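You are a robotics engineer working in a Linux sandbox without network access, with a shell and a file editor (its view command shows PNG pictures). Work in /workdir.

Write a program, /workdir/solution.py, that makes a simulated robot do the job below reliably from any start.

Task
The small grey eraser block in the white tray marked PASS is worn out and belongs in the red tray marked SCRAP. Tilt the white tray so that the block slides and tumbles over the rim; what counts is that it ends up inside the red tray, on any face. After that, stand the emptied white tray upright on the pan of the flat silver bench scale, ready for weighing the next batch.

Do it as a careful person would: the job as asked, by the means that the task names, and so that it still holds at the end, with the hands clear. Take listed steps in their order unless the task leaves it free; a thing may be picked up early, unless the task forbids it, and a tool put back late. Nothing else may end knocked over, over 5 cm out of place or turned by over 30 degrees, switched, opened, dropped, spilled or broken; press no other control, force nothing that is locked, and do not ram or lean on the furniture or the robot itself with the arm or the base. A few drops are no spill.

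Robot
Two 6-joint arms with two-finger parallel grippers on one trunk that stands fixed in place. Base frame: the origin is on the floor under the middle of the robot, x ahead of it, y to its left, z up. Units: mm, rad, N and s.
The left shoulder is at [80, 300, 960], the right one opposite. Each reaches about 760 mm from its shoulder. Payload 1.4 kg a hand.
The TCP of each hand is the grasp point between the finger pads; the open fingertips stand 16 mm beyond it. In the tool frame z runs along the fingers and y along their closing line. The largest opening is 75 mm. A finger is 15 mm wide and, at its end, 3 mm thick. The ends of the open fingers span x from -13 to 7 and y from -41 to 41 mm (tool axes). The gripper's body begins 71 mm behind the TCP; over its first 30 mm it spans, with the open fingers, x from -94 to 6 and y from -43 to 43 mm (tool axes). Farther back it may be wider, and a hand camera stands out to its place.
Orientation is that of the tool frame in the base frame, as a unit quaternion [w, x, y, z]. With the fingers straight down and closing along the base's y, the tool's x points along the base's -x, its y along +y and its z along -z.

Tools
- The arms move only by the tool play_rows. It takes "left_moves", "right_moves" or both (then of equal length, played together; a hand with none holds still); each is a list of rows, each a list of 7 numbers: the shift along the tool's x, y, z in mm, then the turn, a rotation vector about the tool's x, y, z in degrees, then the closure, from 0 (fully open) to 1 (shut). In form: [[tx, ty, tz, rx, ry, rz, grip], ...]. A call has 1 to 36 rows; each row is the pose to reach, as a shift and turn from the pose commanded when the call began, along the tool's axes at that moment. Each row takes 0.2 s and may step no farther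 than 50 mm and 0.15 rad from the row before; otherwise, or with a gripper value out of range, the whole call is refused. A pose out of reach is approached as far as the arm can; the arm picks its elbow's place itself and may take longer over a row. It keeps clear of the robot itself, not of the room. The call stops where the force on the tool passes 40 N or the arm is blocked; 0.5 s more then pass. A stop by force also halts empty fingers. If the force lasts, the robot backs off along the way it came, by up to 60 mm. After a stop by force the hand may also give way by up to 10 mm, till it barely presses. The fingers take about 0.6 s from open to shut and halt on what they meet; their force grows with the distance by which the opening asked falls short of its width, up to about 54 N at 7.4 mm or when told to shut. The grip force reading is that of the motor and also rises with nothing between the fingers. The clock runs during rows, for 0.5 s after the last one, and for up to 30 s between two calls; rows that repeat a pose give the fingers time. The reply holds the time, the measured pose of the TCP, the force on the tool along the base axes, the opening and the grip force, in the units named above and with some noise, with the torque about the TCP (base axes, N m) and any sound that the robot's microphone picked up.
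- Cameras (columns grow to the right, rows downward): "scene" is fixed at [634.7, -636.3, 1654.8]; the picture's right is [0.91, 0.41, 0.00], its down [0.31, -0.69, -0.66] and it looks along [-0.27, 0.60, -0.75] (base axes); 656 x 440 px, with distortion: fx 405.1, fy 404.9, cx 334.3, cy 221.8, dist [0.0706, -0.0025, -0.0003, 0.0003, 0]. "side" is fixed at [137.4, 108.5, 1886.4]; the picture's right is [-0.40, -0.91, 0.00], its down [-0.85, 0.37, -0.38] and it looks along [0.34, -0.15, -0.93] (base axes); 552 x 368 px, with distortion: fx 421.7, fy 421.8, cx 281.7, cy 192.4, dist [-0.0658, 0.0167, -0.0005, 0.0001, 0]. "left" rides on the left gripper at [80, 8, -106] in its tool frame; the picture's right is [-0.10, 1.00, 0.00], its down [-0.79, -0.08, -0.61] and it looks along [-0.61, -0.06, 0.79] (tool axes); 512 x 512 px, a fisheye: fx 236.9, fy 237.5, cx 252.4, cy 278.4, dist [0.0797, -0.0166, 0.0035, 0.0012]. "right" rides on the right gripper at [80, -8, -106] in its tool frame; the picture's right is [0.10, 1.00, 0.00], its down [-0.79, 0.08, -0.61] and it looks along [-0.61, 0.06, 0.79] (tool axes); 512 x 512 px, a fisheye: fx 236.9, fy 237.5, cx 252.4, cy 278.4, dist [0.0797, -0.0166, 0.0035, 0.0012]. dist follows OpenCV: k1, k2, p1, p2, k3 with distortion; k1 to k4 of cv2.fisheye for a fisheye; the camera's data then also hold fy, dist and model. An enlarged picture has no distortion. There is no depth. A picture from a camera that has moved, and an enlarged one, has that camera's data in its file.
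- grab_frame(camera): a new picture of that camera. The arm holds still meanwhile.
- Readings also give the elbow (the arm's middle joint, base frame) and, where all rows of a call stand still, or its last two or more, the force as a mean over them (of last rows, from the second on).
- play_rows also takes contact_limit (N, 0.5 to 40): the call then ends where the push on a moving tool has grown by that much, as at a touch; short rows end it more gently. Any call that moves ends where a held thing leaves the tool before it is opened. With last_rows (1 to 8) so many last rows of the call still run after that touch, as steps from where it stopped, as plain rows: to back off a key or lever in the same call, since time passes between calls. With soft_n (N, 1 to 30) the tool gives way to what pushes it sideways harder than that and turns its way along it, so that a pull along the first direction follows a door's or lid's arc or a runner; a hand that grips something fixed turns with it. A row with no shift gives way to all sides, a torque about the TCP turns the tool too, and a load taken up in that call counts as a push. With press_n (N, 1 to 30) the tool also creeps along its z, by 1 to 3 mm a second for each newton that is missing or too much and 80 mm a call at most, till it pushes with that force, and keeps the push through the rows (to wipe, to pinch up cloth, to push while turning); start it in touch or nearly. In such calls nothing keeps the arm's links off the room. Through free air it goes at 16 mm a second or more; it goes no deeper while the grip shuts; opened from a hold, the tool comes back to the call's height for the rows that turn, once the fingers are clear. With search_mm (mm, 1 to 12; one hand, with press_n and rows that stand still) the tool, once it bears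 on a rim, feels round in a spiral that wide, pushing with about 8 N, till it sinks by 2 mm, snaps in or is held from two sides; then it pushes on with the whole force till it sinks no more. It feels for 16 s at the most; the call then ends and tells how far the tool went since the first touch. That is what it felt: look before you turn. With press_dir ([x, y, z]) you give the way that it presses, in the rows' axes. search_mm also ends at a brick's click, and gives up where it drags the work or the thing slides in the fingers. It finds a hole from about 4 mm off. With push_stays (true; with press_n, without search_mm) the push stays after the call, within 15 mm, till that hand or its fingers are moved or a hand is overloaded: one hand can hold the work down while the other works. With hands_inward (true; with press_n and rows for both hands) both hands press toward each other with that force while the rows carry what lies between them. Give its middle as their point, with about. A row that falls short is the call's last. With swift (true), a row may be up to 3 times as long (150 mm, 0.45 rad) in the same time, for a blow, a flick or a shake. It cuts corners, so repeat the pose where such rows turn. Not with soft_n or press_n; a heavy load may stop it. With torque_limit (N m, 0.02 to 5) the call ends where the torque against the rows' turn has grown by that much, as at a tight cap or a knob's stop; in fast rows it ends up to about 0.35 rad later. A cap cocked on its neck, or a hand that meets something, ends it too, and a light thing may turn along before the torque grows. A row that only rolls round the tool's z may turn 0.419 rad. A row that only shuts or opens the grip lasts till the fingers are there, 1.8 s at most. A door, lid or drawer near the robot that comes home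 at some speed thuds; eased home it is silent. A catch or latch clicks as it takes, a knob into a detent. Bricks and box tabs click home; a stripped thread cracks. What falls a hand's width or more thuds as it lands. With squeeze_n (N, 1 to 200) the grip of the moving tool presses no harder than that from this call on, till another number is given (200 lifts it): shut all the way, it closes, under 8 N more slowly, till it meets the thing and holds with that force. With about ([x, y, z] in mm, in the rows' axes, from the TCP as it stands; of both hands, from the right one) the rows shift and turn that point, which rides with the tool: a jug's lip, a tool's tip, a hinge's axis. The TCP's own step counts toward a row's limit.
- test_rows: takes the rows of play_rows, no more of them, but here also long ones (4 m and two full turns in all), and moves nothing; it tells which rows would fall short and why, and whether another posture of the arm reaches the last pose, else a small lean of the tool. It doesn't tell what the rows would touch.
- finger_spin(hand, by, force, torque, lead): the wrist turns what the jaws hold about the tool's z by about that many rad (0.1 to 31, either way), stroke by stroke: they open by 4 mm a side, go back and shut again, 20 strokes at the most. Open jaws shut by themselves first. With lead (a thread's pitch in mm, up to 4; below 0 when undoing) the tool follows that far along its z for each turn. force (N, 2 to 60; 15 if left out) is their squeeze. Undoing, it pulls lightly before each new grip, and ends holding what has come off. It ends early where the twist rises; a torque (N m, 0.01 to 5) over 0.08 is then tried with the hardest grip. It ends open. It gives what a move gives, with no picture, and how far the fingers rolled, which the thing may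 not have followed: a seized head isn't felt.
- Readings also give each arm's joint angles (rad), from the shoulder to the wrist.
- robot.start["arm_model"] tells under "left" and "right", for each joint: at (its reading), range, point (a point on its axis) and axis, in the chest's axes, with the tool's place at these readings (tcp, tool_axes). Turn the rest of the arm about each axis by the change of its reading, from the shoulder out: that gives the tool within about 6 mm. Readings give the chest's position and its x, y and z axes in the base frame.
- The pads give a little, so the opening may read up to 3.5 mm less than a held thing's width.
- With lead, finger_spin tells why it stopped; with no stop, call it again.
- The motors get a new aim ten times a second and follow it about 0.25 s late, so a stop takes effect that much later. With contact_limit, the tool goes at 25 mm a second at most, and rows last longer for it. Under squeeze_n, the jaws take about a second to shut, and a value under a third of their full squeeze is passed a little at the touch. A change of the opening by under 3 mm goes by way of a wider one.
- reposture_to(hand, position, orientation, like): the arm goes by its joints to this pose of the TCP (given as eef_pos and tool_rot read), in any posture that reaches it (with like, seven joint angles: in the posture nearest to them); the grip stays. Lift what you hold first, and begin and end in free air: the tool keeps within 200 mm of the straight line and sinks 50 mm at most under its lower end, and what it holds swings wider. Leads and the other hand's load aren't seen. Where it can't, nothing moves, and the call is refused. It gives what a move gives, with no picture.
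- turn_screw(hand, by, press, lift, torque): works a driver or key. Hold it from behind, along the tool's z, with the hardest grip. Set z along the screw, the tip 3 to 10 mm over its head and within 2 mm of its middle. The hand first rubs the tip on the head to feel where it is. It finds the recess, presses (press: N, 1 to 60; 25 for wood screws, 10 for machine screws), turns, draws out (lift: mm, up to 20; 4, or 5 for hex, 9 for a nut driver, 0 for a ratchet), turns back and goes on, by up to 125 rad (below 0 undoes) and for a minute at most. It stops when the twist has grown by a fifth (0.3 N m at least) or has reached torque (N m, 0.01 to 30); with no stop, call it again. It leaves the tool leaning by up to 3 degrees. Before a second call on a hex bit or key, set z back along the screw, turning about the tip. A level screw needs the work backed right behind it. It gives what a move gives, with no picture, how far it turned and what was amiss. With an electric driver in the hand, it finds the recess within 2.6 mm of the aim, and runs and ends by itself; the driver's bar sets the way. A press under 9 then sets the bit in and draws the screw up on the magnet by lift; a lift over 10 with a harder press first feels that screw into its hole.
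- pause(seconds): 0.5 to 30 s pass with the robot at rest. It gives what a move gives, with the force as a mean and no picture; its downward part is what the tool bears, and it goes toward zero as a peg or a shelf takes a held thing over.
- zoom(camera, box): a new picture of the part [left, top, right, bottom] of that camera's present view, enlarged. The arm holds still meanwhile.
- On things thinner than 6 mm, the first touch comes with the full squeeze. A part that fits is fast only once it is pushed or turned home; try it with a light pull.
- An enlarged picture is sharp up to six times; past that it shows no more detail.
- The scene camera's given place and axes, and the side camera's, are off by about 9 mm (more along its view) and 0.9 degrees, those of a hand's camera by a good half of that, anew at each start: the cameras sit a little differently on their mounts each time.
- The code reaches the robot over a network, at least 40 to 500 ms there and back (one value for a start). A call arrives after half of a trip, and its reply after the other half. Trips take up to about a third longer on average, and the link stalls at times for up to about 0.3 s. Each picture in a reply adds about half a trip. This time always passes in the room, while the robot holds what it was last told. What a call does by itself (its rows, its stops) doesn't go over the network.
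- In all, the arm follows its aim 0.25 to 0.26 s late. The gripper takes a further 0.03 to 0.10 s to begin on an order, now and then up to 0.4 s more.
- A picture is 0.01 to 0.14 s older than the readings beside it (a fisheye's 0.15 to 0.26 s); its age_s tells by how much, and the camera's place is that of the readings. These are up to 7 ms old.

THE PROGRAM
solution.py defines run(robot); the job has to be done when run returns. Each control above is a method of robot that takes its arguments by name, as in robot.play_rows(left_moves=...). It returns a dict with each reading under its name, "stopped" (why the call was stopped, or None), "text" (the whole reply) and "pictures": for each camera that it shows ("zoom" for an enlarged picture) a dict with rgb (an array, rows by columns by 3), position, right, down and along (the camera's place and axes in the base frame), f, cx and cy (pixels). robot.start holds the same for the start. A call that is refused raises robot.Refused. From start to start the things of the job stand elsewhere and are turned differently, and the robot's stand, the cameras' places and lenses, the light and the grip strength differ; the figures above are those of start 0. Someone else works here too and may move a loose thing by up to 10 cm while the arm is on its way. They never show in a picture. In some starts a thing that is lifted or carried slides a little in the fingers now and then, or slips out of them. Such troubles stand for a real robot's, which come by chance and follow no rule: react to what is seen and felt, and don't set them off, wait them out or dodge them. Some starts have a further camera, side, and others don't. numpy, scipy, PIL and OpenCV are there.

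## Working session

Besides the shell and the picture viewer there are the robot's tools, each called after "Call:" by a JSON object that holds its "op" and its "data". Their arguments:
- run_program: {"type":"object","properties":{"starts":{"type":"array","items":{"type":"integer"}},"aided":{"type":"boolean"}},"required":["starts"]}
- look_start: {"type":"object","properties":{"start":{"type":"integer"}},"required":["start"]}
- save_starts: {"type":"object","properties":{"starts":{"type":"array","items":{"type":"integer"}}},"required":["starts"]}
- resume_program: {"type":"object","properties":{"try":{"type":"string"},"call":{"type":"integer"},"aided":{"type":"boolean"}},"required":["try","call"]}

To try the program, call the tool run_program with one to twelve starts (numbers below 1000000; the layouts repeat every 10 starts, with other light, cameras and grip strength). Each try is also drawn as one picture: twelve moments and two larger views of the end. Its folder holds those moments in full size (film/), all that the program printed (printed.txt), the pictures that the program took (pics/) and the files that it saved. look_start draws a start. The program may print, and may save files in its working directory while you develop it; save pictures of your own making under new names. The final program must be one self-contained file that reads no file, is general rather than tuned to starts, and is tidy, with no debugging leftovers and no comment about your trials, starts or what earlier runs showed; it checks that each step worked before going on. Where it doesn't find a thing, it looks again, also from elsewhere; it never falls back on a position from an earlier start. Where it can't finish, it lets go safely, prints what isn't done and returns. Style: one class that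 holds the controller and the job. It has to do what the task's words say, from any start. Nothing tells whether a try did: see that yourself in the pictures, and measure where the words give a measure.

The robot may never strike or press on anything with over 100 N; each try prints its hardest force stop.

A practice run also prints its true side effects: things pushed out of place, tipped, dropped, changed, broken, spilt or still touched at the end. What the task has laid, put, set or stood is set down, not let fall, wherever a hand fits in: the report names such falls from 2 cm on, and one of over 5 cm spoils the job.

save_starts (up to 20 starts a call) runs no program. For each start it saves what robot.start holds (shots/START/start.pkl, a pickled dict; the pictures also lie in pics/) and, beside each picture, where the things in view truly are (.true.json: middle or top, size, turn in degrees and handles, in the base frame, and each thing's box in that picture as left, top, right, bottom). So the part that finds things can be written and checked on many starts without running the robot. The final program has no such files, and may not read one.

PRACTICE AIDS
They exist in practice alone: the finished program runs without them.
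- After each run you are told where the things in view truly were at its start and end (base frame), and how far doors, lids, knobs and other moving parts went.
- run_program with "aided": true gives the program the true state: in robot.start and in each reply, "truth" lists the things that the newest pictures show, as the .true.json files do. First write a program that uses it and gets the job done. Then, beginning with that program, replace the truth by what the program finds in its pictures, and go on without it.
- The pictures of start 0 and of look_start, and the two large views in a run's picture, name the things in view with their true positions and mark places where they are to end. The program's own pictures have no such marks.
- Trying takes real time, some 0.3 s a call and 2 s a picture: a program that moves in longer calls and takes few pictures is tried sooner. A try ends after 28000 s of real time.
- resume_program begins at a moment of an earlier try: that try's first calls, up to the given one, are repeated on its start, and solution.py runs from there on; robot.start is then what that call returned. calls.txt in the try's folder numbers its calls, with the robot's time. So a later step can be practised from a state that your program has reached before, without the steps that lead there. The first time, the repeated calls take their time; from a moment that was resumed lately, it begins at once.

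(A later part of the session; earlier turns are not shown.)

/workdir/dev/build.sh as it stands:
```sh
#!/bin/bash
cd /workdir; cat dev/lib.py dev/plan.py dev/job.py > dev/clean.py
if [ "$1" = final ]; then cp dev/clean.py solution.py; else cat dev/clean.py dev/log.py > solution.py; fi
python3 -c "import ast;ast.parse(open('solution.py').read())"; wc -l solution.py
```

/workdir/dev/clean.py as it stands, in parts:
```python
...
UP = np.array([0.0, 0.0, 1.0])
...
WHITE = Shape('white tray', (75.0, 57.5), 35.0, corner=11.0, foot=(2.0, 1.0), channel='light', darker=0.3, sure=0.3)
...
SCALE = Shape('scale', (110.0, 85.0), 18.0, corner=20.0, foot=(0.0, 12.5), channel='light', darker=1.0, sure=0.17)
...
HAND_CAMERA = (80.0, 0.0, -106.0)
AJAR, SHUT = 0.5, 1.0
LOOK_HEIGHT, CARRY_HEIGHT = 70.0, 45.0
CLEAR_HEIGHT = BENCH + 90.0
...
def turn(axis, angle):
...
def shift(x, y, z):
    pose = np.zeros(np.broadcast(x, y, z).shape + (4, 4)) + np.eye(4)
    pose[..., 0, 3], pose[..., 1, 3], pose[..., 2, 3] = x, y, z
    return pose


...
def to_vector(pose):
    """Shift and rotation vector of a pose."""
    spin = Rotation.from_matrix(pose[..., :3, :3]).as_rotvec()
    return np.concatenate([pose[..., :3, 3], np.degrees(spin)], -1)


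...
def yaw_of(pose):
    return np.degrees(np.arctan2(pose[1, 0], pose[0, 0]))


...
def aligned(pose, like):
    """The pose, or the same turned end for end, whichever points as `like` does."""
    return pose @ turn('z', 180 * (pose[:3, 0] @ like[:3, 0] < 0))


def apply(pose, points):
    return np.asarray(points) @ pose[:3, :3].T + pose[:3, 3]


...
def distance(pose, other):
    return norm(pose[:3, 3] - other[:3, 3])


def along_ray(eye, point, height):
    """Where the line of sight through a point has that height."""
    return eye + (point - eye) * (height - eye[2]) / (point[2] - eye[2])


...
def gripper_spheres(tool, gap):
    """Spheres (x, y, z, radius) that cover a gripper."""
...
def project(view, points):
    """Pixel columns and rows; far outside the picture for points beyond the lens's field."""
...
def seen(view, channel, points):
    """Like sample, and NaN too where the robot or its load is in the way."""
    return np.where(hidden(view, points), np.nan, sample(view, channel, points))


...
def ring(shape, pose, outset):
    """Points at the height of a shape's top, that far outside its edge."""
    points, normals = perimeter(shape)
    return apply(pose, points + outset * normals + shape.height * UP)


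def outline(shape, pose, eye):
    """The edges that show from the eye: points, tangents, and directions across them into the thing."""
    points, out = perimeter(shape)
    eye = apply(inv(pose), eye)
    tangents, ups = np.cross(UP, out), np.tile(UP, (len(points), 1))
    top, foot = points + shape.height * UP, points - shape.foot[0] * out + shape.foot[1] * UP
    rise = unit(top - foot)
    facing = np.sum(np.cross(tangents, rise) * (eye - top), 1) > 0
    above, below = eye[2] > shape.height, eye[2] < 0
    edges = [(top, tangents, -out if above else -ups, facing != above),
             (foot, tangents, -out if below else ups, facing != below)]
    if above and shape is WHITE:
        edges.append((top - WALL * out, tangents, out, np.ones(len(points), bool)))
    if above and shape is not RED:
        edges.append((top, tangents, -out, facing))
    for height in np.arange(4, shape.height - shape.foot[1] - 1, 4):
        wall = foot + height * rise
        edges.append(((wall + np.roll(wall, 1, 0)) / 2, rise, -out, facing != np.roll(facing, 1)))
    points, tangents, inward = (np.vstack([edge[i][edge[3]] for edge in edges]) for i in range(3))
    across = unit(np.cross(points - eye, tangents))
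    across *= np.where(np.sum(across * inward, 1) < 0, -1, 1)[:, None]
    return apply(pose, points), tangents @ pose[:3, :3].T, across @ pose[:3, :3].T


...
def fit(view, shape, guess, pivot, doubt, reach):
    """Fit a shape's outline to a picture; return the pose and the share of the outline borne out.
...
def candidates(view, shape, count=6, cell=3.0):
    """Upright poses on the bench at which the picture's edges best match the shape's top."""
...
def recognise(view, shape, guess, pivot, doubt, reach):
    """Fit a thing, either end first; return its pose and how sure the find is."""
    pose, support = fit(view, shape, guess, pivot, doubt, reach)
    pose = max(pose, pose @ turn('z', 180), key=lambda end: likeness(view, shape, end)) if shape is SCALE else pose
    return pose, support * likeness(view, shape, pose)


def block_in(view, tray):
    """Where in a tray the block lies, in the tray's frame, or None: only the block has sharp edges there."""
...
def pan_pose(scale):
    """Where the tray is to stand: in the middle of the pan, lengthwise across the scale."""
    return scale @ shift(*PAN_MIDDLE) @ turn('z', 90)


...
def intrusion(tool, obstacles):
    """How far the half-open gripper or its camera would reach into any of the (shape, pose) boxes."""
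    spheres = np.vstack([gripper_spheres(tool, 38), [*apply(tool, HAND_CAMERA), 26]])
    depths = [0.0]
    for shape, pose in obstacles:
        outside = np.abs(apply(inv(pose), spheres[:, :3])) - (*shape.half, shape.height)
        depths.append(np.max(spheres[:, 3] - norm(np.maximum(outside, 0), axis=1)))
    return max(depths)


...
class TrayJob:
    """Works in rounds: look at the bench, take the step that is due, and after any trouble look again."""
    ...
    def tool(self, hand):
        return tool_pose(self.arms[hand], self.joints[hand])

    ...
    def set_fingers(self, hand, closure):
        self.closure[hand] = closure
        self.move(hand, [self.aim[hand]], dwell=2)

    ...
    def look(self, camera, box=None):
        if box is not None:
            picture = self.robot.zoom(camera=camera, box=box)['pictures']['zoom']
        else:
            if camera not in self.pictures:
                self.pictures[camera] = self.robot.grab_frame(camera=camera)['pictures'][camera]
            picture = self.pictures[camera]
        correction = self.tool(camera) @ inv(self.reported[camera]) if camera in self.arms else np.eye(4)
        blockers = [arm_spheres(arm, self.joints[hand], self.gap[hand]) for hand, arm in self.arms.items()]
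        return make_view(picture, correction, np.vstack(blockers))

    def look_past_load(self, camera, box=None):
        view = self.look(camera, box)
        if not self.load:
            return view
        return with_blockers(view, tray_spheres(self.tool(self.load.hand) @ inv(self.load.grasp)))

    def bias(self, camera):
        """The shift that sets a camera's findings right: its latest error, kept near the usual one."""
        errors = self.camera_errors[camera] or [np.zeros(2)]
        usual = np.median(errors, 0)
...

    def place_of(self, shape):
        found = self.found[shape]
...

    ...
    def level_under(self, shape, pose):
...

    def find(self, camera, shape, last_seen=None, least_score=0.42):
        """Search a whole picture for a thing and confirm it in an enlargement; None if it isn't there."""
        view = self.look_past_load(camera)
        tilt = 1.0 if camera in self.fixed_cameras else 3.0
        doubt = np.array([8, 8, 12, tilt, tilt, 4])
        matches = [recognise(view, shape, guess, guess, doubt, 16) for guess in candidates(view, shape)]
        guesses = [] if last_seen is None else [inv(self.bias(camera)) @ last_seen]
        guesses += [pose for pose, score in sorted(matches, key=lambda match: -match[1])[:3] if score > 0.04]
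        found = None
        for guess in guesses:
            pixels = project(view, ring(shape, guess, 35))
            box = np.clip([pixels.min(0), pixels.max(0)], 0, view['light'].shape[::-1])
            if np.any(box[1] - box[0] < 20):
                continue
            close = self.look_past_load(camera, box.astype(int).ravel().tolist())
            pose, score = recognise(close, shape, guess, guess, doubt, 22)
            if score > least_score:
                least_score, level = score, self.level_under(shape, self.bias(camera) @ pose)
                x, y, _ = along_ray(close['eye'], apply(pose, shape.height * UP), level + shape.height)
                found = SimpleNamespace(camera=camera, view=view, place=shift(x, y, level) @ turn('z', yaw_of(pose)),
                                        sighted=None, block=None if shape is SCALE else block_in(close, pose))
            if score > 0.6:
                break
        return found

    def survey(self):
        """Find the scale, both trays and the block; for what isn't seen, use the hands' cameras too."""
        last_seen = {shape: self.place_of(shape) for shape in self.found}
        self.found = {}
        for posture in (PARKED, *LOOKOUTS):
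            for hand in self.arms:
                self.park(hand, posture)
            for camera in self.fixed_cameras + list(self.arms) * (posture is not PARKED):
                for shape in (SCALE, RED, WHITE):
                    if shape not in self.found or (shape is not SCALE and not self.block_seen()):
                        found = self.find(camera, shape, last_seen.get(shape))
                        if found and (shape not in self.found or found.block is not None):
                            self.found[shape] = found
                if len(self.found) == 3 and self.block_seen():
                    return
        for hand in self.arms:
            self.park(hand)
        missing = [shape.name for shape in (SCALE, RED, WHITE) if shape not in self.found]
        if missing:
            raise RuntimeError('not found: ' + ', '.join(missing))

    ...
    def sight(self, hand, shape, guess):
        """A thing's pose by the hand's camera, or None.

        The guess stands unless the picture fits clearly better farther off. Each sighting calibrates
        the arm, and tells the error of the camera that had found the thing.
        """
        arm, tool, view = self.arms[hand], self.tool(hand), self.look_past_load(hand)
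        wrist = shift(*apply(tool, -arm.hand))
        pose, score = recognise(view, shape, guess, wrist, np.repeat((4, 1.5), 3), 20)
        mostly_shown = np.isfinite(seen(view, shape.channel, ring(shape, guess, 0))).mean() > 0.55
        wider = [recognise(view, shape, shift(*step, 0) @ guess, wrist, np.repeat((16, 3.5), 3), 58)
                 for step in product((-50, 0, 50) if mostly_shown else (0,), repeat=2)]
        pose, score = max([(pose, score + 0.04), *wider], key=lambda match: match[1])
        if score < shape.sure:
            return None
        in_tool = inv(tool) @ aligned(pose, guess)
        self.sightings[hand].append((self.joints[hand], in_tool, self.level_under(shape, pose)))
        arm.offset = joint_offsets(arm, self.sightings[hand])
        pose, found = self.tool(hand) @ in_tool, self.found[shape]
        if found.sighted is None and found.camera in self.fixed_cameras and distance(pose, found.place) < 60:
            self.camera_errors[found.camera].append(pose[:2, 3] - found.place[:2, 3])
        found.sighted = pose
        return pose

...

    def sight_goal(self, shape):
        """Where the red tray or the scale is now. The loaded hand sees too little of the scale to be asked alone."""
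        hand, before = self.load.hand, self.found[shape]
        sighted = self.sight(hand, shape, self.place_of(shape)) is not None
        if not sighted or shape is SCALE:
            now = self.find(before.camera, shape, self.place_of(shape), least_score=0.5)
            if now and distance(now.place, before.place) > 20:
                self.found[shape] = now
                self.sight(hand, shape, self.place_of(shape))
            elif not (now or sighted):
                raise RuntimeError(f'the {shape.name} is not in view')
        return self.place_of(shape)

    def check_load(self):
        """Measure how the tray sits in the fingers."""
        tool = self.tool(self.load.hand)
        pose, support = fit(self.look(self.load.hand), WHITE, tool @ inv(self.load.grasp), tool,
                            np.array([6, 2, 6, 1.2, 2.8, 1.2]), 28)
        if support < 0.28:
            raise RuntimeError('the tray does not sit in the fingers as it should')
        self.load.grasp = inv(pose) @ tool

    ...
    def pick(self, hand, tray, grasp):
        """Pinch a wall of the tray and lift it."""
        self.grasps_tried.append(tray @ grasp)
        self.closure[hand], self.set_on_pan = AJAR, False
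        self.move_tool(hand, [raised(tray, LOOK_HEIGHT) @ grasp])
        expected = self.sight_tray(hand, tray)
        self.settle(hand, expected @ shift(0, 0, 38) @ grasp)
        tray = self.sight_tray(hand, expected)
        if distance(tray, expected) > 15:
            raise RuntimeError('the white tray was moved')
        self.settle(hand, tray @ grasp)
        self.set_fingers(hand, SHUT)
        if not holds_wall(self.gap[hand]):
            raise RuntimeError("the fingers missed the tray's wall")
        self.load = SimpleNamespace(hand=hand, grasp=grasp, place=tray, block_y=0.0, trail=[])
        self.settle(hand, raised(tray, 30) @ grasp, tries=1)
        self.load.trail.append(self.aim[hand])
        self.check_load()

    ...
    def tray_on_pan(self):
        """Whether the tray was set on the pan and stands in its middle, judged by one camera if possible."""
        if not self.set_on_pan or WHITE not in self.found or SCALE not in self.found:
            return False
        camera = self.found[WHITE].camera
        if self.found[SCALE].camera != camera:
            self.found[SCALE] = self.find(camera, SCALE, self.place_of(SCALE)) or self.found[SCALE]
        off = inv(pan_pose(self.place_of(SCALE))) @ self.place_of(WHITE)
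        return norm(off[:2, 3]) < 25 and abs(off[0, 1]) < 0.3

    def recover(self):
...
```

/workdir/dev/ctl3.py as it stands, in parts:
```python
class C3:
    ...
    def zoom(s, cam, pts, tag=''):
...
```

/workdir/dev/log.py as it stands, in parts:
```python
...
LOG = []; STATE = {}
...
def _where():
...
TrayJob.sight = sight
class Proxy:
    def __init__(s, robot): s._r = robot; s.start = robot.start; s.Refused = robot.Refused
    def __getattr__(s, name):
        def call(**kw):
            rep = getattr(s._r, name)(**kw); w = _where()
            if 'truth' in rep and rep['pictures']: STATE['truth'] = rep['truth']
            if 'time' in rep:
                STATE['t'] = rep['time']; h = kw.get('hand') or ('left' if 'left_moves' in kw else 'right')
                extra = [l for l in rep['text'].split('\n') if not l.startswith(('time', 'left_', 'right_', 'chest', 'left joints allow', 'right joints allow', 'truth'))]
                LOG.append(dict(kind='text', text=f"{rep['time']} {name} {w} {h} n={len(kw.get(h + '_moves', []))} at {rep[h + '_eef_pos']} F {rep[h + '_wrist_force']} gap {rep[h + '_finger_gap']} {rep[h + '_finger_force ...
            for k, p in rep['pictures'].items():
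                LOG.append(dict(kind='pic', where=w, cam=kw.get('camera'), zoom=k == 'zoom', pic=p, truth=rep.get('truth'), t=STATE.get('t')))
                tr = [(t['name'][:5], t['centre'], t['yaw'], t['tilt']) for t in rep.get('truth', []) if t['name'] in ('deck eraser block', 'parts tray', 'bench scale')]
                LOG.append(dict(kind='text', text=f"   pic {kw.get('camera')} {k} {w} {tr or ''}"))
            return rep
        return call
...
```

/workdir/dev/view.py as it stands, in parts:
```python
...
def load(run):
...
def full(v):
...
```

```bash
cd /workdir && python3 - <<'EOF'
def edit(p, pairs):
    s=open(p).read()
    for old,new in pairs:
        assert s.count(old)==1,(p,old)
        s=s.replace(old,new)
    open(p,'w').write(s)
edit('dev/lib.py',[
("AJAR, SHUT = 0.5, 1.0\n","OPENING = 75.0\nAJAR, SHUT = 0.62, 1.0\n"),
('''def outline(shape, pose, eye):''','''def share_shown(view, shape, pose):
    return np.isfinite(seen(view, shape.channel, ring(shape, pose, 0))).mean()


def outline(shape, pose, eye):'''),
])
edit('dev/plan.py',[
("gripper_spheres(tool, 38)","gripper_spheres(tool, OPENING * (1 - AJAR))"),
("the half-open gripper","the opened gripper"),
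])
s=open('dev/job.py').read()
old_find=s[s.index("    def find(self"):s.index("    def survey(self")]
new_find='''    def find(self, camera, shape, last_seen=None):
        """Search a whole picture for a thing and confirm it in an enlargement; None if it isn't there."""
        view = self.look(camera)
        tilt = 1.0 if camera in self.fixed_cameras else 3.0
        doubt = np.array([8, 8, 12, tilt, tilt, 4])
        matches = [recognise(view, shape, guess, guess, doubt, 16) for guess in candidates(view, shape)]
        guesses = [] if last_seen is None else [inv(self.bias(camera)) @ last_seen]
        guesses += [pose for pose, score in sorted(matches, key=lambda match: -match[1])[:3] if score > 0.04]
        found, best = None, 0.42
        for guess in guesses:
            pixels = project(view, ring(shape, guess, 35))
            box = np.clip([pixels.min(0), pixels.max(0)], 0, view['light'].shape[::-1]).astype(int)
            if np.any(box[1] - box[0] < 20):
                continue
            close = self.look(camera, box)
            pose, score = recognise(close, shape, guess, guess, doubt, 22)
            if score > best:
                best, level = score, self.level_under(shape, self.bias(camera) @ pose)
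                x, y, _ = along_ray(close['eye'], apply(pose, shape.height * UP), level + shape.height)
                found = SimpleNamespace(camera=camera, view=view, box=box, fitted=pose, sighted=None,
                                        place=shift(x, y, level) @ turn('z', yaw_of(pose)),
                                        block=None if shape is SCALE else block_in(close, pose))
            if score > 0.6:
                break
        return found

'''
old_goal=s[s.index("    def sight_goal(self"):s.index("    def check_load(self")]
new_goal='''    def has_moved(self, shape):
        """Whether the fixed camera that found the thing now looks in vain for its outline there."""
        found = self.found[shape]
        if found.camera not in self.fixed_cameras:
            return False
        view = self.look_past_load(found.camera, found.box)
        _, support = fit(view, shape, found.fitted, found.fitted, np.full(6, 0.3), 5)
        return support < 0.3 and share_shown(view, shape, found.fitted) > 0.4

    def sight_goal(self, shape):
        """Where the red tray or the scale is. The loaded hand sees too little of the scale to be asked alone."""
        sighted = self.sight(self.load.hand, shape, self.place_of(shape)) is not None
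        if (shape is SCALE or not sighted) and self.has_moved(shape):
            raise RuntimeError(f'the {shape.name} was moved')
        return self.place_of(shape)

'''
edit('dev/job.py',[(old_find,new_find),(old_goal,new_goal),
("picture = self.robot.zoom(camera=camera, box=box)['pictures']['zoom']","picture = self.robot.zoom(camera=camera, box=box.ravel().tolist())['pictures']['zoom']"),
('''        mostly_shown = np.isfinite(seen(view, shape.channel, ring(shape, guess, 0))).mean() > 0.55
        wider = [recognise(view, shape, shift(*step, 0) @ guess, wrist, np.repeat((16, 3.5), 3), 58)
                 for step in product((-50, 0, 50) if mostly_shown else (0,), repeat=2)]
''','''        wider = [recognise(view, shape, shift(*step, 0) @ guess, wrist, np.repeat((16, 3.5), 3), 58)
                 for step in product((-50, 0, 50) if share_shown(view, shape, guess) > 0.55 else (0,), repeat=2)]
'''),
('''        self.settle(hand, tray @ grasp)
        self.set_fingers(hand, SHUT)
''','''        self.settle(hand, tray @ grasp)
        if distance(self.tool(hand), tray @ grasp) > 11:
            raise RuntimeError("the fingers did not get down to the tray's wall")
        self.set_fingers(hand, SHUT)
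'''),
('''        off = inv(pan_pose(self.place_of(SCALE))) @ self.place_of(WHITE)
        return norm(off[:2, 3]) < 25 and abs(off[0, 1]) < 0.3
''','''        pan = pan_pose(self.place_of(SCALE))
        x, y, *_, yaw = to_vector(inv(pan) @ aligned(self.place_of(WHITE), pan))
        return abs(x) < 15 and abs(y) < 25 and abs(yaw) < 15
'''),
])
edit('dev/log.py',[("class Proxy:",'''_settle = TrayJob.settle
def settle(self, hand, pose, **kw):
    _settle(self, hand, pose, **kw); LOG.append(dict(kind='text', text=f"{STATE.get('t')} settled {_where()} miss {self.tool(hand)[:3,3]-pose[:3,3]}"))
TrayJob.settle = settle
class Proxy:''')])
EOF
dev/build.sh; awk 'length>120' dev/clean.py
```

```text
1095 solution.py
```

```bash
cd /workdir && python3 - <<'EOF'
s=open('dev/job.py').read()
old=s[s.index("    def has_moved(self"):s.index("    def check_load(self")]
new='''    def has_moved(self, shape):
        """Whether the fixed camera that found the thing now looks in vain for its outline there."""
        found = self.found[shape]
        view = self.look_past_load(found.camera, found.box)
        _, support = fit(view, shape, found.fitted, found.fitted, np.full(6, 0.3), 5)
        return support < 0.3 and share_shown(view, shape, found.fitted) > 0.4

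    def sight_goal(self, shape):
        """Where the red tray or the scale is. The loaded hand sees too little of the scale to be asked alone."""
        found = self.found[shape]
        doubtful = self.sight(self.load.hand, shape, self.place_of(shape)) is None or shape is SCALE
        if found.camera in self.arms and found.sighted is None:
            raise RuntimeError(f'the {shape.name} is not in view')
        if found.camera in self.fixed_cameras and doubtful and self.has_moved(shape):
            raise RuntimeError(f'the {shape.name} was moved')
        return self.place_of(shape)

'''
open('dev/job.py','w').write(s.replace(old,new))
EOF
dev/build.sh; awk 'length>120' dev/clean.py
```

```text
1096 solution.py
```

Call:
{"op": "run_program", "data": {"starts": [92,93,95,96,97,98,99,100,104,109]}}

```text
start 92: the program ran to its end; ended at 134 s after 69 calls; force stops 0; side effects: none; picture: runs/020_start92/film.png
truly, at the start (base frame, mm): deck eraser block middle [500.0, 0.0, 921.0], turned -90.0 degrees; parts tray middle [602.0, -306.0, 917.0], turned -96.0 degrees; parts tray middle [500.0, 0.0, 917.0], turned -90.0 degrees; bench scale pan top [508.0, 230.0, 918.0], turned -90.0 degrees; bench scale tare button middle [404.0, 175.0, 919.0], slid to -0.0 (shut 0.0, open 2.0); bench scale middle [490.0, 230.0, 909.0], turned -90.0 degrees; suction cup middle [660.0, -160.0, 920.0], turned 10.0 degrees; torn suction cup middle [700.0, -230.0, 920.0], turned 10.0 degrees; dust roller middle [710.0, 399.0, 912.0], turned -90.0 degrees; main switch middle [347.0, 699.0, 800.0], turned to 90.0 degrees (shut 0.0, open 90.0)
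truly, at the end (base frame, mm): deck eraser block middle [603.0, -303.0, 921.0], turned 108.0 degrees; parts tray middle [602.0, -305.0, 917.0], turned -96.0 degrees; parts tray middle [503.0, 229.0, 935.0], turned -89.0 degrees; bench scale pan top [508.0, 230.0, 918.0], turned -90.0 degrees; bench scale tare button middle [404.0, 175.0, 919.0], slid to -0.0 (shut 0.0, open 2.0); bench scale middle [490.0, 230.0, 909.0], turned -90.0 degrees
truly, parts that move: bench scale tare button slides from 0 (shut) to 2 (open) mm: -0 at the start, -0 to -0 on the way, -0 at the end; main switch turns from 0 (shut) to 90 (open) degrees: 90 at the start, 90 to 90 on the way, 90 at the end; exposure timer turns from 0 (shut) to 180 (open) degrees: 0 at the start, 0 to 0 on the way, 0 at the end; exposure box start button slides from 0 (shut) to 4 (open) mm: -0 at the start, -0 to -0 on the way, -0 at the end; exposure box lid turns from 0 (shut) to 100 (open) degrees: -0 at the start, -0 to -0 on the way, -0 at the end; dust roller drum turns from 0 (shut) to 360 (open) degrees: -0 at the start, -0 to -0 on the way, -0 at the end; number pad ok key slides from 0 (shut) to 2 (open) mm: -0 at the start, -0 to -0 on the way, -0 at the end; number pad clear key slides from 0 (shut) to 2 (open) mm: -0 at the start, -0 to -0 on the way, -0 at the end
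125.3 Done.

start 93: the program ran to its end; ended at 174 s after 83 calls; force stops 0; side effects: none; picture: runs/020_start93/film.png
truly, at the start (base frame, mm): deck eraser block middle [500.0, 0.0, 921.0], turned -90.0 degrees; parts tray middle [486.0, -238.0, 917.0], turned 121.0 degrees; parts tray middle [500.0, 0.0, 917.0], turned -90.0 degrees; bench scale pan top [508.0, 230.0, 918.0], turned -90.0 degrees; bench scale tare button middle [404.0, 175.0, 919.0], slid to -0.0 (shut 0.0, open 2.0); bench scale middle [490.0, 230.0, 909.0], turned -90.0 degrees; suction cup middle [660.0, -160.0, 920.0], turned 10.0 degrees; torn suction cup middle [700.0, -230.0, 920.0], turned 10.0 degrees; dust roller middle [710.0, 399.0, 912.0], turned -90.0 degrees; main switch middle [347.0, 699.0, 800.0], turned to 90.0 degrees (shut 0.0, open 90.0); test coupon middle [680.0, -40.0, 901.0], turned -104.0 degrees
truly, at the end (base frame, mm): deck eraser block middle [487.0, -229.0, 921.0], turned 117.0 degrees; parts tray middle [486.0, -238.0, 917.0], turned 120.0 degrees; parts tray middle [509.0, 231.0, 935.0], turned -90.0 degrees; bench scale pan top [508.0, 230.0, 918.0], turned -90.0 degrees; bench scale tare button middle [404.0, 175.0, 919.0], slid to -0.0 (shut 0.0, open 2.0); bench scale middle [490.0, 230.0, 909.0], turned -90.0 degrees
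truly, parts that move: bench scale tare button slides from 0 (shut) to 2 (open) mm: -0 at the start, -0 to -0 on the way, -0 at the end; main switch turns from 0 (shut) to 90 (open) degrees: 90 at the start, 90 to 90 on the way, 90 at the end; dust roller drum turns from 0 (shut) to 360 (open) degrees: -0 at the start, -0 to -0 on the way, -0 at the end; number pad ok key slides from 0 (shut) to 2 (open) mm: -0 at the start, -0 to -0 on the way, -0 at the end; number pad clear key slides from 0 (shut) to 2 (open) mm: -0 at the start, -0 to -0 on the way, -0 at the end
40.5 Trouble: stopped in row 9 (right hand): the held thing left the tool; the comman
165.1 Done.

start 95: the program ran to its end; ended at 157 s after 70 calls; force stops 0; side effects: none; picture: runs/020_start95/film.png
truly, at the start (base frame, mm): deck eraser block middle [500.0, -100.0, 921.0], turned -90.0 degrees; parts tray middle [484.0, -443.0, 917.0], turned 68.0 degrees; parts tray middle [500.0, -100.0, 917.0], turned -90.0 degrees; bench scale pan top [508.0, 130.0, 918.0], turned -90.0 degrees; bench scale tare button middle [404.0, 75.0, 919.0], slid to -0.0 (shut 0.0, open 2.0); bench scale middle [490.0, 130.0, 909.0], turned -90.0 degrees; main switch middle [347.0, 599.0, 800.0], turned to 90.0 degrees (shut 0.0, open 90.0); suction cup middle [660.0, -260.0, 920.0], turned 10.0 degrees; dust roller middle [710.0, 299.0, 912.0], turned -90.0 degrees; torn suction cup middle [700.0, -330.0, 920.0], turned 10.0 degrees; test coupon middle [680.0, -140.0, 901.0], turned -104.0 degrees; suction cup middle [750.0, -270.0, 920.0], turned 10.0 degrees
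truly, at the end (base frame, mm): deck eraser block middle [484.0, -440.0, 921.0], turned 90.0 degrees; parts tray middle [485.0, -443.0, 917.0], turned 67.0 degrees; parts tray middle [509.0, 130.0, 935.0], turned -90.0 degrees; bench scale pan top [508.0, 130.0, 918.0], turned -90.0 degrees; bench scale tare button middle [404.0, 75.0, 919.0], slid to -0.0 (shut 0.0, open 2.0); bench scale middle [490.0, 130.0, 909.0], turned -90.0 degrees; main switch middle [347.0, 599.0, 800.0], turned to 90.0 degrees (shut 0.0, open 90.0); suction cup middle [660.0, -260.0, 920.0], turned 10.0 degrees
truly, parts that move: bench scale tare button slides from 0 (shut) to 2 (open) mm: -0 at the start, -0 to -0 on the way, -0 at the end; main switch turns from 0 (shut) to 90 (open) degrees: 90 at the start, 90 to 90 on the way, 90 at the end; exposure timer turns from 0 (shut) to 180 (open) degrees: 0 at the start, 0 to 0 on the way, 0 at the end; dust roller drum turns from 0 (shut) to 360 (open) degrees: -0 at the start, -0 to -0 on the way, -0 at the end; number pad ok key slides from 0 (shut) to 2 (open) mm: -0 at the start, -0 to -0 on the way, -0 at the end
147.2 Done.

start 96: the program ran to its end; ended at 137 s after 66 calls; force stops 0; side effects: none; picture: runs/020_start96/film.png
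truly, at the start (base frame, mm): deck eraser block middle [500.0, -100.0, 921.0], turned -90.0 degrees; parts tray middle [439.0, -288.0, 917.0], turned -37.0 degrees; parts tray middle [500.0, -100.0, 917.0], turned -90.0 degrees; bench scale pan top [508.0, 130.0, 918.0], turned -90.0 degrees; bench scale tare button middle [404.0, 75.0, 919.0], slid to -0.0 (shut 0.0, open 2.0); bench scale middle [490.0, 130.0, 909.0], turned -90.0 degrees; main switch middle [347.0, 599.0, 800.0], turned to 90.0 degrees (shut 0.0, open 90.0); dust roller middle [710.0, 299.0, 912.0], turned -90.0 degrees
truly, at the end (base frame, mm): deck eraser block middle [440.0, -291.0, 921.0], turned 115.0 degrees; parts tray middle [438.0, -287.0, 917.0], turned -37.0 degrees; parts tray middle [506.0, 131.0, 935.0], turned -87.0 degrees; bench scale pan top [508.0, 130.0, 918.0], turned -90.0 degrees; bench scale tare button middle [404.0, 75.0, 919.0], slid to -0.0 (shut 0.0, open 2.0); bench scale middle [490.0, 130.0, 909.0], turned -90.0 degrees; main switch middle [347.0, 599.0, 800.0], turned to 90.0 degrees (shut 0.0, open 90.0); suction cup middle [660.0, -260.0, 920.0], turned 10.0 degrees
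truly, parts that move: bench scale tare button slides from 0 (shut) to 2 (open) mm: -0 at the start, -0 to -0 on the way, -0 at the end; main switch turns from 0 (shut) to 90 (open) degrees: 90 at the start, 90 to 90 on the way, 90 at the end; dust roller drum turns from 0 (shut) to 360 (open) degrees: -0 at the start, -0 to -0 on the way, -0 at the end; number pad ok key slides from 0 (shut) to 2 (open) mm: -0 at the start, -0 to -0 on the way, -0 at the end
126.3 Done.

start 97: the program ran to its end; ended at 200 s after 81 calls; force stops 0; side effects: none; picture: runs/020_start97/film.png
truly, at the start (base frame, mm): deck eraser block middle [500.0, -50.0, 921.0], turned -90.0 degrees; parts tray middle [497.0, -381.0, 917.0], turned 126.0 degrees; parts tray middle [500.0, -50.0, 917.0], turned -90.0 degrees; bench scale pan top [508.0, 180.0, 918.0], turned -90.0 degrees; bench scale tare button middle [404.0, 125.0, 919.0], slid to -0.0 (shut 0.0, open 2.0); bench scale middle [490.0, 180.0, 909.0], turned -90.0 degrees; main switch middle [347.0, 649.0, 800.0], turned to 90.0 degrees (shut 0.0, open 90.0); suction cup middle [660.0, -210.0, 920.0], turned 10.0 degrees; torn suction cup middle [700.0, -280.0, 920.0], turned 10.0 degrees; dust roller middle [710.0, 349.0, 912.0], turned -90.0 degrees; test coupon middle [680.0, -90.0, 901.0], turned -104.0 degrees
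truly, at the end (base frame, mm): deck eraser block middle [499.0, -394.0, 921.0], turned 118.0 degrees; parts tray middle [497.0, -380.0, 917.0], turned 126.0 degrees; parts tray middle [506.0, 178.0, 935.0], turned -90.0 degrees; bench scale pan top [508.0, 180.0, 918.0], turned -90.0 degrees; bench scale tare button middle [404.0, 125.0, 919.0], slid to -0.0 (shut 0.0, open 2.0); bench scale middle [490.0, 180.0, 909.0], turned -90.0 degrees; suction cup middle [660.0, -210.0, 920.0], turned 10.0 degrees
truly, parts that move: bench scale tare button slides from 0 (shut) to 2 (open) mm: -0 at the start, -0 to -0 on the way, -0 at the end; main switch turns from 0 (shut) to 90 (open) degrees: 90 at the start, 90 to 90 on the way, 90 at the end; exposure timer turns from 0 (shut) to 180 (open) degrees: 0 at the start, 0 to 0 on the way, 0 at the end; dust roller drum turns from 0 (shut) to 360 (open) degrees: -0 at the start, -0 to -0 on the way, -0 at the end; number pad ok key slides from 0 (shut) to 2 (open) mm: -0 at the start, -0 to -0 on the way, -0 at the end; number pad clear key slides from 0 (shut) to 2 (open) mm: -0 at the start, -0 to -0 on the way, -0 at the end
121.8 Trouble: the white tray was moved.
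190.1 Done.

start 98: the program ran to its end; ended at 150 s after 72 calls; force stops 0; side effects: none; picture: runs/020_start98/film.png
truly, at the start (base frame, mm): deck eraser block middle [500.0, 0.0, 921.0], turned -90.0 degrees; parts tray middle [562.0, -283.0, 917.0], turned 81.0 degrees; parts tray middle [500.0, 0.0, 917.0], turned -90.0 degrees; bench scale pan top [508.0, 230.0, 918.0], turned -90.0 degrees; bench scale tare button middle [404.0, 175.0, 919.0], slid to -0.0 (shut 0.0, open 2.0); bench scale middle [490.0, 230.0, 909.0], turned -90.0 degrees; suction cup middle [660.0, -160.0, 920.0], turned 10.0 degrees; torn suction cup middle [700.0, -230.0, 920.0], turned 10.0 degrees; dust roller middle [710.0, 399.0, 912.0], turned -90.0 degrees; main switch middle [347.0, 699.0, 800.0], turned to 90.0 degrees (shut 0.0, open 90.0)
truly, at the end (base frame, mm): deck eraser block middle [556.0, -294.0, 921.0], turned 98.0 degrees; parts tray middle [562.0, -281.0, 917.0], turned 81.0 degrees; parts tray middle [525.0, 226.0, 935.0], turned -91.0 degrees; bench scale pan top [508.0, 230.0, 918.0], turned -90.0 degrees; bench scale tare button middle [404.0, 175.0, 919.0], slid to -0.0 (shut 0.0, open 2.0); bench scale middle [490.0, 230.0, 909.0], turned -90.0 degrees
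truly, parts that move: bench scale tare button slides from 0 (shut) to 2 (open) mm: -0 at the start, -0 to -0 on the way, -0 at the end; main switch turns from 0 (shut) to 90 (open) degrees: 90 at the start, 90 to 90 on the way, 90 at the end; exposure timer turns from 0 (shut) to 180 (open) degrees: 0 at the start, 0 to 0 on the way, 0 at the end; exposure box start button slides from 0 (shut) to 4 (open) mm: -0 at the start, -0 to -0 on the way, -0 at the end; dust roller drum turns from 0 (shut) to 360 (open) degrees: -0 at the start, -0 to -0 on the way, -0 at the end; number pad six key slides from 0 (shut) to 2 (open) mm: -0 at the start, -0 to -0 on the way, -0 at the end; number pad ok key slides from 0 (shut) to 2 (open) mm: -0 at the start, -0 to -0 on the way, -0 at the end; number pad clear key slides from 0 (shut) to 2 (open) mm: -0 at the start, -0 to -0 on the way, -0 at the end
141.6 Done.

start 99: the program ran to its end; ended at 134 s after 65 calls; force stops 0; side effects: none; picture: runs/020_start99/film.png
truly, at the start (base frame, mm): deck eraser block middle [450.0, 0.0, 921.0], turned -90.0 degrees; parts tray middle [379.0, -252.0, 917.0], turned 25.0 degrees; parts tray middle [450.0, 0.0, 917.0], turned -90.0 degrees; bench scale pan top [458.0, 230.0, 918.0], turned -90.0 degrees; bench scale tare button middle [354.0, 175.0, 919.0], slid to -0.0 (shut 0.0, open 2.0); bench scale middle [440.0, 230.0, 909.0], turned -90.0 degrees; dust roller middle [660.0, 399.0, 912.0], turned -90.0 degrees; test coupon middle [660.0, 100.0, 901.0], turned -82.0 degrees
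truly, at the end (base frame, mm): deck eraser block middle [387.0, -258.0, 921.0], turned 127.0 degrees; parts tray middle [379.0, -252.0, 917.0], turned 25.0 degrees; parts tray middle [461.0, 228.0, 935.0], turned -89.0 degrees; bench scale pan top [458.0, 230.0, 918.0], turned -90.0 degrees; bench scale tare button middle [354.0, 175.0, 919.0], slid to -0.0 (shut 0.0, open 2.0); bench scale middle [440.0, 230.0, 909.0], turned -90.0 degrees; dust roller middle [660.0, 399.0, 912.0], turned -90.0 degrees; suction cup middle [610.0, -160.0, 920.0], turned 10.0 degrees; torn suction cup middle [650.0, -230.0, 920.0], turned 10.0 degrees
truly, parts that move: bench scale tare button slides from 0 (shut) to 2 (open) mm: -0 at the start, -0 to -0 on the way, -0 at the end; main switch turns from 0 (shut) to 90 (open) degrees: 90 at the start, 90 to 90 on the way, 90 at the end; dust roller drum turns from 0 (shut) to 360 (open) degrees: -0 at the start, -0 to -0 on the way, -0 at the end; number pad ok key slides from 0 (shut) to 2 (open) mm: -0 at the start, -0 to -0 on the way, -0 at the end
124.7 Done.

start 100: the program ran to its end; ended at 219 s after 105 calls; force stops 0; side effects: none; picture: runs/020_start100/film.png
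truly, at the start (base frame, mm): deck eraser block middle [500.0, 50.0, 921.0], turned -90.0 degrees; parts tray middle [542.0, -292.0, 917.0], turned -110.0 degrees; parts tray middle [500.0, 50.0, 917.0], turned -90.0 degrees; bench scale pan top [508.0, 280.0, 918.0], turned -90.0 degrees; bench scale tare button middle [404.0, 225.0, 919.0], slid to -0.0 (shut 0.0, open 2.0); bench scale middle [490.0, 280.0, 909.0], turned -90.0 degrees; suction cup middle [660.0, -110.0, 920.0], turned 10.0 degrees; torn suction cup middle [700.0, -180.0, 920.0], turned 10.0 degrees; dust roller middle [710.0, 449.0, 912.0], turned -90.0 degrees; test coupon middle [710.0, 150.0, 901.0], turned -82.0 degrees
truly, at the end (base frame, mm): deck eraser block middle [545.0, -294.0, 921.0], turned 102.0 degrees; parts tray middle [544.0, -292.0, 917.0], turned -110.0 degrees; parts tray middle [511.0, 278.0, 935.0], turned -90.0 degrees; bench scale pan top [508.0, 280.0, 918.0], turned -90.0 degrees; bench scale tare button middle [404.0, 225.0, 919.0], slid to -0.0 (shut 0.0, open 2.0); bench scale middle [490.0, 280.0, 909.0], turned -90.0 degrees
truly, parts that move: bench scale tare button slides from 0 (shut) to 2 (open) mm: -0 at the start, -0 to -0 on the way, -0 at the end; exposure timer turns from 0 (shut) to 180 (open) degrees: 0 at the start, 0 to 0 on the way, 0 at the end; exposure box start button slides from 0 (shut) to 4 (open) mm: -0 at the start, -0 to -0 on the way, -0 at the end; dust roller drum turns from 0 (shut) to 360 (open) degrees: -0 at the start, -0 to -0 on the way, -0 at the end; number pad ok key slides from 0 (shut) to 2 (open) mm: -0 at the start, -0 to -0 on the way, -0 at the end; number pad clear key slides from 0 (shut) to 2 (open) mm: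 -0 at the start, -0 to -0 on the way, -0 at the end
43.8 Trouble: stopped in row 15 (right hand): the held thing left the tool; the comma
82.3 Trouble: stopped in row 3 (right hand): the held thing left the tool; the comman
212.3 Done.

start 104: the program ran to its end; ended at 402 s after 208 calls; force stops 0; side effects: swab pad on the floor; picture: runs/020_start104/film.png
truly, at the start (base frame, mm): deck eraser block middle [600.0, 50.0, 921.0], turned -90.0 degrees; parts tray middle [540.0, -259.0, 917.0], turned 83.0 degrees; parts tray middle [600.0, 50.0, 917.0], turned -90.0 degrees; bench scale pan top [608.0, 280.0, 918.0], turned -90.0 degrees; bench scale tare button middle [504.0, 225.0, 919.0], slid to -0.0 (shut 0.0, open 2.0); bench scale middle [590.0, 280.0, 909.0], turned -90.0 degrees; dust roller middle [810.0, 449.0, 912.0], turned -90.0 degrees; test coupon middle [810.0, 150.0, 901.0], turned -82.0 degrees
truly, at the end (base frame, mm): deck eraser block middle [341.0, -1620.0, 17.0], turned -47.0 degrees; parts tray middle [540.0, -259.0, 917.0], turned 83.0 degrees; parts tray middle [604.0, 279.0, 935.0], turned -89.0 degrees; bench scale pan top [608.0, 280.0, 918.0], turned -90.0 degrees; bench scale tare button middle [504.0, 225.0, 919.0], slid to -0.0 (shut 0.0, open 2.0); bench scale middle [590.0, 280.0, 909.0], turned -90.0 degrees
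truly, parts that move: bench scale tare button slides from 0 (shut) to 2 (open) mm: -0 at the start, -0 to -0 on the way, -0 at the end; dust roller drum turns from 0 (shut) to 360 (open) degrees: -0 at the start, -0 to -0 on the way, -0 at the end; number pad ok key slides from 0 (shut) to 2 (open) mm: -0 at the start, -0 to -0 on the way, -0 at the end; number pad clear key slides from 0 (shut) to 2 (open) mm: -0 at the start, -0 to -0 on the way, -0 at the end
218.2 Trouble: the white tray was moved.
402.0 Not done: the block is not seen in the red tray.

start 109: the program ran to its end; ended at 147 s after 71 calls; force stops 0; side effects: none; picture: runs/020_start109/film.png
truly, at the start (base frame, mm): deck eraser block middle [450.0, 0.0, 921.0], turned -90.0 degrees; parts tray middle [379.0, -252.0, 917.0], turned 25.0 degrees; parts tray middle [450.0, 0.0, 917.0], turned -90.0 degrees; bench scale pan top [458.0, 230.0, 918.0], turned -90.0 degrees; bench scale tare button middle [354.0, 175.0, 919.0], slid to -0.0 (shut 0.0, open 2.0); bench scale middle [440.0, 230.0, 909.0], turned -90.0 degrees; dust roller middle [660.0, 399.0, 912.0], turned -90.0 degrees; test coupon middle [660.0, 100.0, 901.0], turned -82.0 degrees
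truly, at the end (base frame, mm): deck eraser block middle [381.0, -250.0, 921.0], turned 133.0 degrees; parts tray middle [379.0, -252.0, 917.0], turned 25.0 degrees; parts tray middle [458.0, 227.0, 935.0], turned -90.0 degrees; bench scale pan top [458.0, 230.0, 918.0], turned -90.0 degrees; bench scale tare button middle [354.0, 175.0, 919.0], slid to -0.0 (shut 0.0, open 2.0); bench scale middle [440.0, 230.0, 909.0], turned -90.0 degrees; dust roller middle [660.0, 399.0, 912.0], turned -90.0 degrees; suction cup middle [610.0, -160.0, 920.0], turned 10.0 degrees; torn suction cup middle [650.0, -230.0, 920.0], turned 10.0 degrees
truly, parts that move: bench scale tare button slides from 0 (shut) to 2 (open) mm: -0 at the start, -0 to -0 on the way, -0 at the end; dust roller drum turns from 0 (shut) to 360 (open) degrees: -0 at the start, -0 to -0 on the way, -0 at the end; number pad ok key slides from 0 (shut) to 2 (open) mm: -0 at the start, -0 to -0 on the way, -0 at the end
133.4 Done.
```

```bash
cd /workdir && grep -v "^   pic" runs/020_start104/trace.txt | grep -v "fit .*find<survey" | awk '$1<135' | cut -c1-200
```

```text
2.1 play_rows move<settle<settle<park<survey left n=7 at [397.7, 299.6, 983.9] F [0.4, -1.0, -2.4] gap 74.9 0.0 
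2.1 settled park<survey miss [ 0.  -0.1 -6.1]
4.8 play_rows move<park<survey left n=10 at [270.1, 356.1, 1096.9] F [1.1, -2.4, 2.6] gap 74.9 0.1 
6.9 play_rows move<settle<settle<park<survey right n=7 at [306.4, -300.4, 986.4] F [-1.5, 0.0, -2.3] gap 74.9 0.2 
6.9 settled park<survey miss [-0.6  0.4 -3.6]
9.6 play_rows move<park<survey right n=10 at [270.0, -354.4, 1094.0] F [1.8, 2.5, 5.1] gap 74.9 0.1 
9.6 block find<survey None
9.6 block find<survey [7.3 0. ]
25.8 play_rows move<move_tool<pick<relocate<take_step left n=19 at [584.5, 125.0, 997.9] F [-9.4, 3.8, -3.4] gap 28.5 0.0 
25.8 fit white tray sight<sight<pick<relocate<take_step sup 0.63 like 1.00 at [597.1  48.  899.9] moved [ 7.3 -5.9  1.7] [-1.3 -0.5 -1.4] narrow 0.63
30.7 play_rows move<settle<settle<pick<relocate<take_step left n=4 at [591.9, 118.0, 962.3] F [-3.7, 1.6, 0.0] gap 28.5 0.1 
30.7 settled pick<relocate<take_step miss [-0.5 -0.5 -1.5]
30.7 fit white tray sight<sight<pick<relocate<take_step sup 0.69 like 1.00 at [596.6  49.  899.8] moved [ 1.3 -0.5 -0.2] [-0.6 -0.5 -0.9] narrow 0.69
35.9 play_rows move<settle<settle<pick<relocate<take_step left n=4 at [594.8, 114.9, 923.3] F [10.6, -4.5, 2.4] gap 28.5 0.0 
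36.8 play_rows move<settle<settle<pick<relocate<take_step left n=1 at [594.6, 115.5, 923.4] F [9.2, -3.9, 1.7] gap 28.5 0.6 
37.7 play_rows move<settle<settle<pick<relocate<take_step left n=1 at [594.0, 116.8, 923.2] F [5.0, -2.5, -0.1] gap 28.5 0.0 
37.7 settled pick<relocate<take_step miss [-0.3 -1.9 -1.7]
39.4 play_rows move<set_fingers<pick<relocate<take_step left n=3 at [594.6, 118.2, 923.3] F [2.7, -1.8, 0.2] gap 2.3 49.6 
40.9 play_rows move<settle<settle<pick<relocate<take_step left n=4 at [587.1, 123.6, 944.5] F [-3.2, 0.5, -3.5] gap 2.3 50.0 
40.9 settled pick<relocate<take_step miss [ -7.4   5.  -10.2]
40.9 fit white tray check_load<pick<relocate<take_step sup 0.60 like 1.00 at [589.4  51.9 921.1] moved [ 1.3 -2.6  3.2] [-0.2 -0.   0.2]
42.8 play_rows move<settle<settle<carry<relocate<take_step left n=3 at [592.9, 123.5, 971.8] F [-8.4, 3.9, -3.6] gap 3.5 7.9 
43.7 play_rows move<settle<settle<carry<relocate<take_step left n=1 at [593.1, 121.8, 971.9] F [-6.0, 2.0, -2.9] gap 2.3 49.6 
43.7 settled carry<relocate<take_step miss [-0.7  0.9  4.2]
46.2 play_rows move<follow<carry<relocate<take_step left n=9 at [610.9, 94.2, 971.8] F [-1.5, 0.8, -0.8] gap 2.3 50.0 
47.5 play_rows move<move_tool<put<relocate<take_step left n=3 at [604.1, 97.5, 936.4] F [7.6, -1.9, 0.9] gap 2.3 49.8 
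47.5 fit white tray check_load<put<relocate<take_step sup 0.54 like 1.00 at [570.5  30.9 910.2] moved [-0.7 -0.4 -3.1] [-0.6 -0.8 -0.4]
49.0 play_rows move<settle<settle<lower<put<relocate<take_step left n=1 at [607.6, 96.3, 939.9] F [-2.7, 0.8, -1.1] gap 2.3 50.4 
49.0 settled lower<put<relocate<take_step miss [-1.9  0.5  1.5]
50.3 play_rows move<settle<settle<lower<put<relocate<take_step left n=3 at [612.5, 95.0, 934.1] F [5.7, -1.7, 1.3] gap 2.3 50.6 
51.4 play_rows move<settle<settle<lower<put<relocate<take_step left n=2 at [611.3, 94.6, 928.1] F [-0.3, -0.5, 0.5] gap 2.3 49.7 
51.4 settled lower<put<relocate<take_step miss [ 1.9 -1.3  3.7]
53.3 play_rows move<set_fingers<lower<put<relocate<take_step left n=3 at [611.0, 94.5, 928.3] F [-1.4, 0.6, -0.6] gap 28.5 0.0 
55.0 play_rows move<settle<settle<park<lower<put<relocate left n=5 at [614.0, 94.3, 993.4] F [-8.7, 3.0, -3.2] gap 28.5 0.2 
55.0 settled park<lower<put<relocate<take_step miss [ 2.7 -0.1  3.3]
59.7 play_rows move<park<lower<put<relocate<take_step left n=20 at [272.6, 355.8, 1097.7] F [0.7, 0.2, 1.9] gap 28.5 0.0 
59.7 block find<survey None
59.7 block find<survey [23.2 14.8]
74.8 play_rows move<move_tool<pick<pour<take_step right n=21 at [510.9, 7.9, 1000.1] F [-8.1, -5.2, -3.2] gap 28.5 0.1 
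74.8 fit white tray sight<sight<pick<pour<take_step sup 0.64 like 1.00 at [574.   24.4 899.5] moved [ 4.1 12.3  4.2] [ 2.2 -2.2  1.3] narrow 0.64
80.0 play_rows move<settle<settle<pick<pour<take_step right n=4 at [514.5, 18.6, 955.7] F [6.6, 3.2, 1.2] gap 28.5 0.1 
80.9 play_rows move<settle<settle<pick<pour<take_step right n=1 at [511.0, 19.3, 962.8] F [0.4, 0.2, -0.5] gap 28.5 0.2 
81.8 play_rows move<settle<settle<pick<pour<take_step right n=1 at [511.2, 18.4, 963.1] F [3.3, 1.9, -0.6] gap 28.5 0.2 
81.8 settled pick<pour<take_step miss [-0.8 -0.1 -1.9]
81.8 fit white tray sight<sight<pick<pour<take_step sup 0.60 like 1.00 at [572.9  23.6 900. ] moved [1.6 0.8 0.7] [-0.1 -0.9 -0.2] narrow 0.60
86.8 play_rows move<settle<settle<pick<pour<take_step right n=4 at [513.2, 20.5, 934.7] F [4.1, 1.6, 1.6] gap 28.5 0.0 
87.7 play_rows move<settle<settle<pick<pour<take_step right n=1 at [513.8, 20.8, 928.8] F [-1.5, -0.8, 0.4] gap 28.5 0.2 
88.6 play_rows move<settle<settle<pick<pour<take_step right n=1 at [514.2, 20.6, 928.3] F [-3.9, -2.0, 0.1] gap 28.5 0.1 
88.6 settled pick<pour<take_step miss [1.7 1.1 1.4]
90.1 play_rows move<set_fingers<pick<pour<take_step right n=3 at [514.1, 21.6, 929.0] F [1.0, 1.2, 0.2] gap 2.3 50.1 
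91.4 play_rows move<settle<settle<pick<pour<take_step right n=3 at [505.5, 15.6, 944.1] F [-4.8, -3.1, -3.1] gap 2.3 50.0 
91.4 settled pick<pour<take_step miss [ -7.5  -4.2 -12.2]
91.4 fit white tray check_load<pick<pour<take_step sup 0.57 like 1.00 at [564.8  17.2 903. ] moved [  0.3  -1.3 -12.2] [ 1.6 -0.4  0.3]
98.3 play_rows move<follow<pour<take_step right n=28 at [522.1, -46.6, 1065.5] F [5.9, 5.6, 2.4] gap 2.3 49.8 
98.3 fit white tray check_load<take_aim<pour<take_step sup 0.53 like 0.21 at [ 581.1  -20.7 1039.8] moved [ 0.6  0.5 -0.6] [-0.3 -0.4 -0.3]
98.3 sideways None
98.3 fit red tray sight<sight<sight_goal<take_aim<pour<take_step sup 0.75 like 1.00 at [ 539.9 -260.1  901.6] moved [ 2.1 -6.6  9.3] [-0.9 -0.7  0.1] narrow 0.75
104.9 play_rows move<follow<pour<take_step right n=16 at [496.4, -313.5, 1090.6] F [3.5, 2.9, 1.5] gap 2.3 50.3 ['heard: thud, thud']
104.9 fit white tray check_load<take_aim<pour<take_step sup 0.55 like 0.00 at [ 560.1 -330.1 1052.5] moved [ 0.3 -0.2 -1.1] [-0.1  0.4  0. ]
104.9 sideways None
104.9 fit red tray sight<sight<sight_goal<take_aim<pour<take_step sup 0.90 like 1.00 at [ 534.8 -264.1  900.1] moved [-7.2 -3.5 -2.4] [-0.2  1.  -0.9] narrow 0.90
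106.9 play_rows move<settle<settle<pour<take_step right n=3 at [493.5, -298.8, 1073.6] F [3.6, 4.4, 0.7] gap 2.3 50.0 ['heard: thud']
107.8 play_rows move<settle<settle<pour<take_step right n=1 at [493.4, -298.5, 1073.9] F [1.5, 0.3, -3.1] gap 2.3 50.1 
107.8 settled pour<take_step miss [ 0.7 -0.6 -5.6]
112.3 play_rows move<pour<take_step right n=19 at [478.0, -271.4, 1076.1] F [-2.1, -0.8, -1.4] gap 2.3 50.4 
114.0 play_rows move<move_tool<pour<take_step right n=5 at [495.3, -295.0, 1088.3] F [-2.4, -2.3, -4.5] gap 2.3 50.3 
121.9 play_rows move<go_back<pour<take_step right n=36 at [508.3, -13.3, 993.4] F [-9.1, -5.1, -4.6] gap 2.3 49.9 
123.8 play_rows move<go_back<pour<take_step right n=6 at [509.4, 16.7, 943.6] F [11.1, 6.1, 2.0] gap 2.3 49.9 
124.9 play_rows move<move_tool<put<pour<take_step right n=2 at [507.8, 13.1, 951.6] F [-5.0, -3.5, -4.8] gap 2.3 50.1 
124.9 fit white tray check_load<put<pour<take_step sup 0.61 like 1.00 at [568.8  19.7 910.6] moved [0.1 0.5 1.9] [ 2.2 -1.1 -0.2]
126.4 play_rows move<settle<settle<lower<put<pour<take_step right n=1 at [511.1, 19.0, 966.6] F [-11.4, -6.8, -6.5] gap 2.3 50.0 
127.5 play_rows move<settle<settle<lower<put<pour<take_step right n=2 at [511.1, 18.3, 951.0] F [-6.7, -4.1, -2.7] gap 2.3 50.7 
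127.5 settled lower<put<pour<take_step miss [-0.3  0.2 -1.3]
128.8 play_rows move<settle<settle<lower<put<pour<take_step right n=3 at [517.0, 22.8, 943.2] F [6.4, 3.7, 2.6] gap 2.3 49.7 
129.9 play_rows move<settle<settle<lower<put<pour<take_step right n=2 at [516.8, 22.5, 943.0] F [6.0, 3.3, 2.3] gap 2.3 50.1 
129.9 settled lower<put<pour<take_step miss [5.6 4.6 4.4]
131.9 play_rows move<set_fingers<lower<put<pour<take_step right n=3 at [517.1, 22.5, 942.9] F [-3.4, -2.7, -1.5] gap 28.5 0.2 ["right hand out of reach, approached as far as the arm can: row 1 (row 1:
133.4 play_rows move<settle<settle<park<lower<put<pour right n=4 at [506.6, 15.1, 975.3] F [-0.1, -0.2, -2.6] gap 28.5 0.0 
133.4 settled park<lower<put<pour<take_step miss [-10.7  -7.5 -16.9]
```

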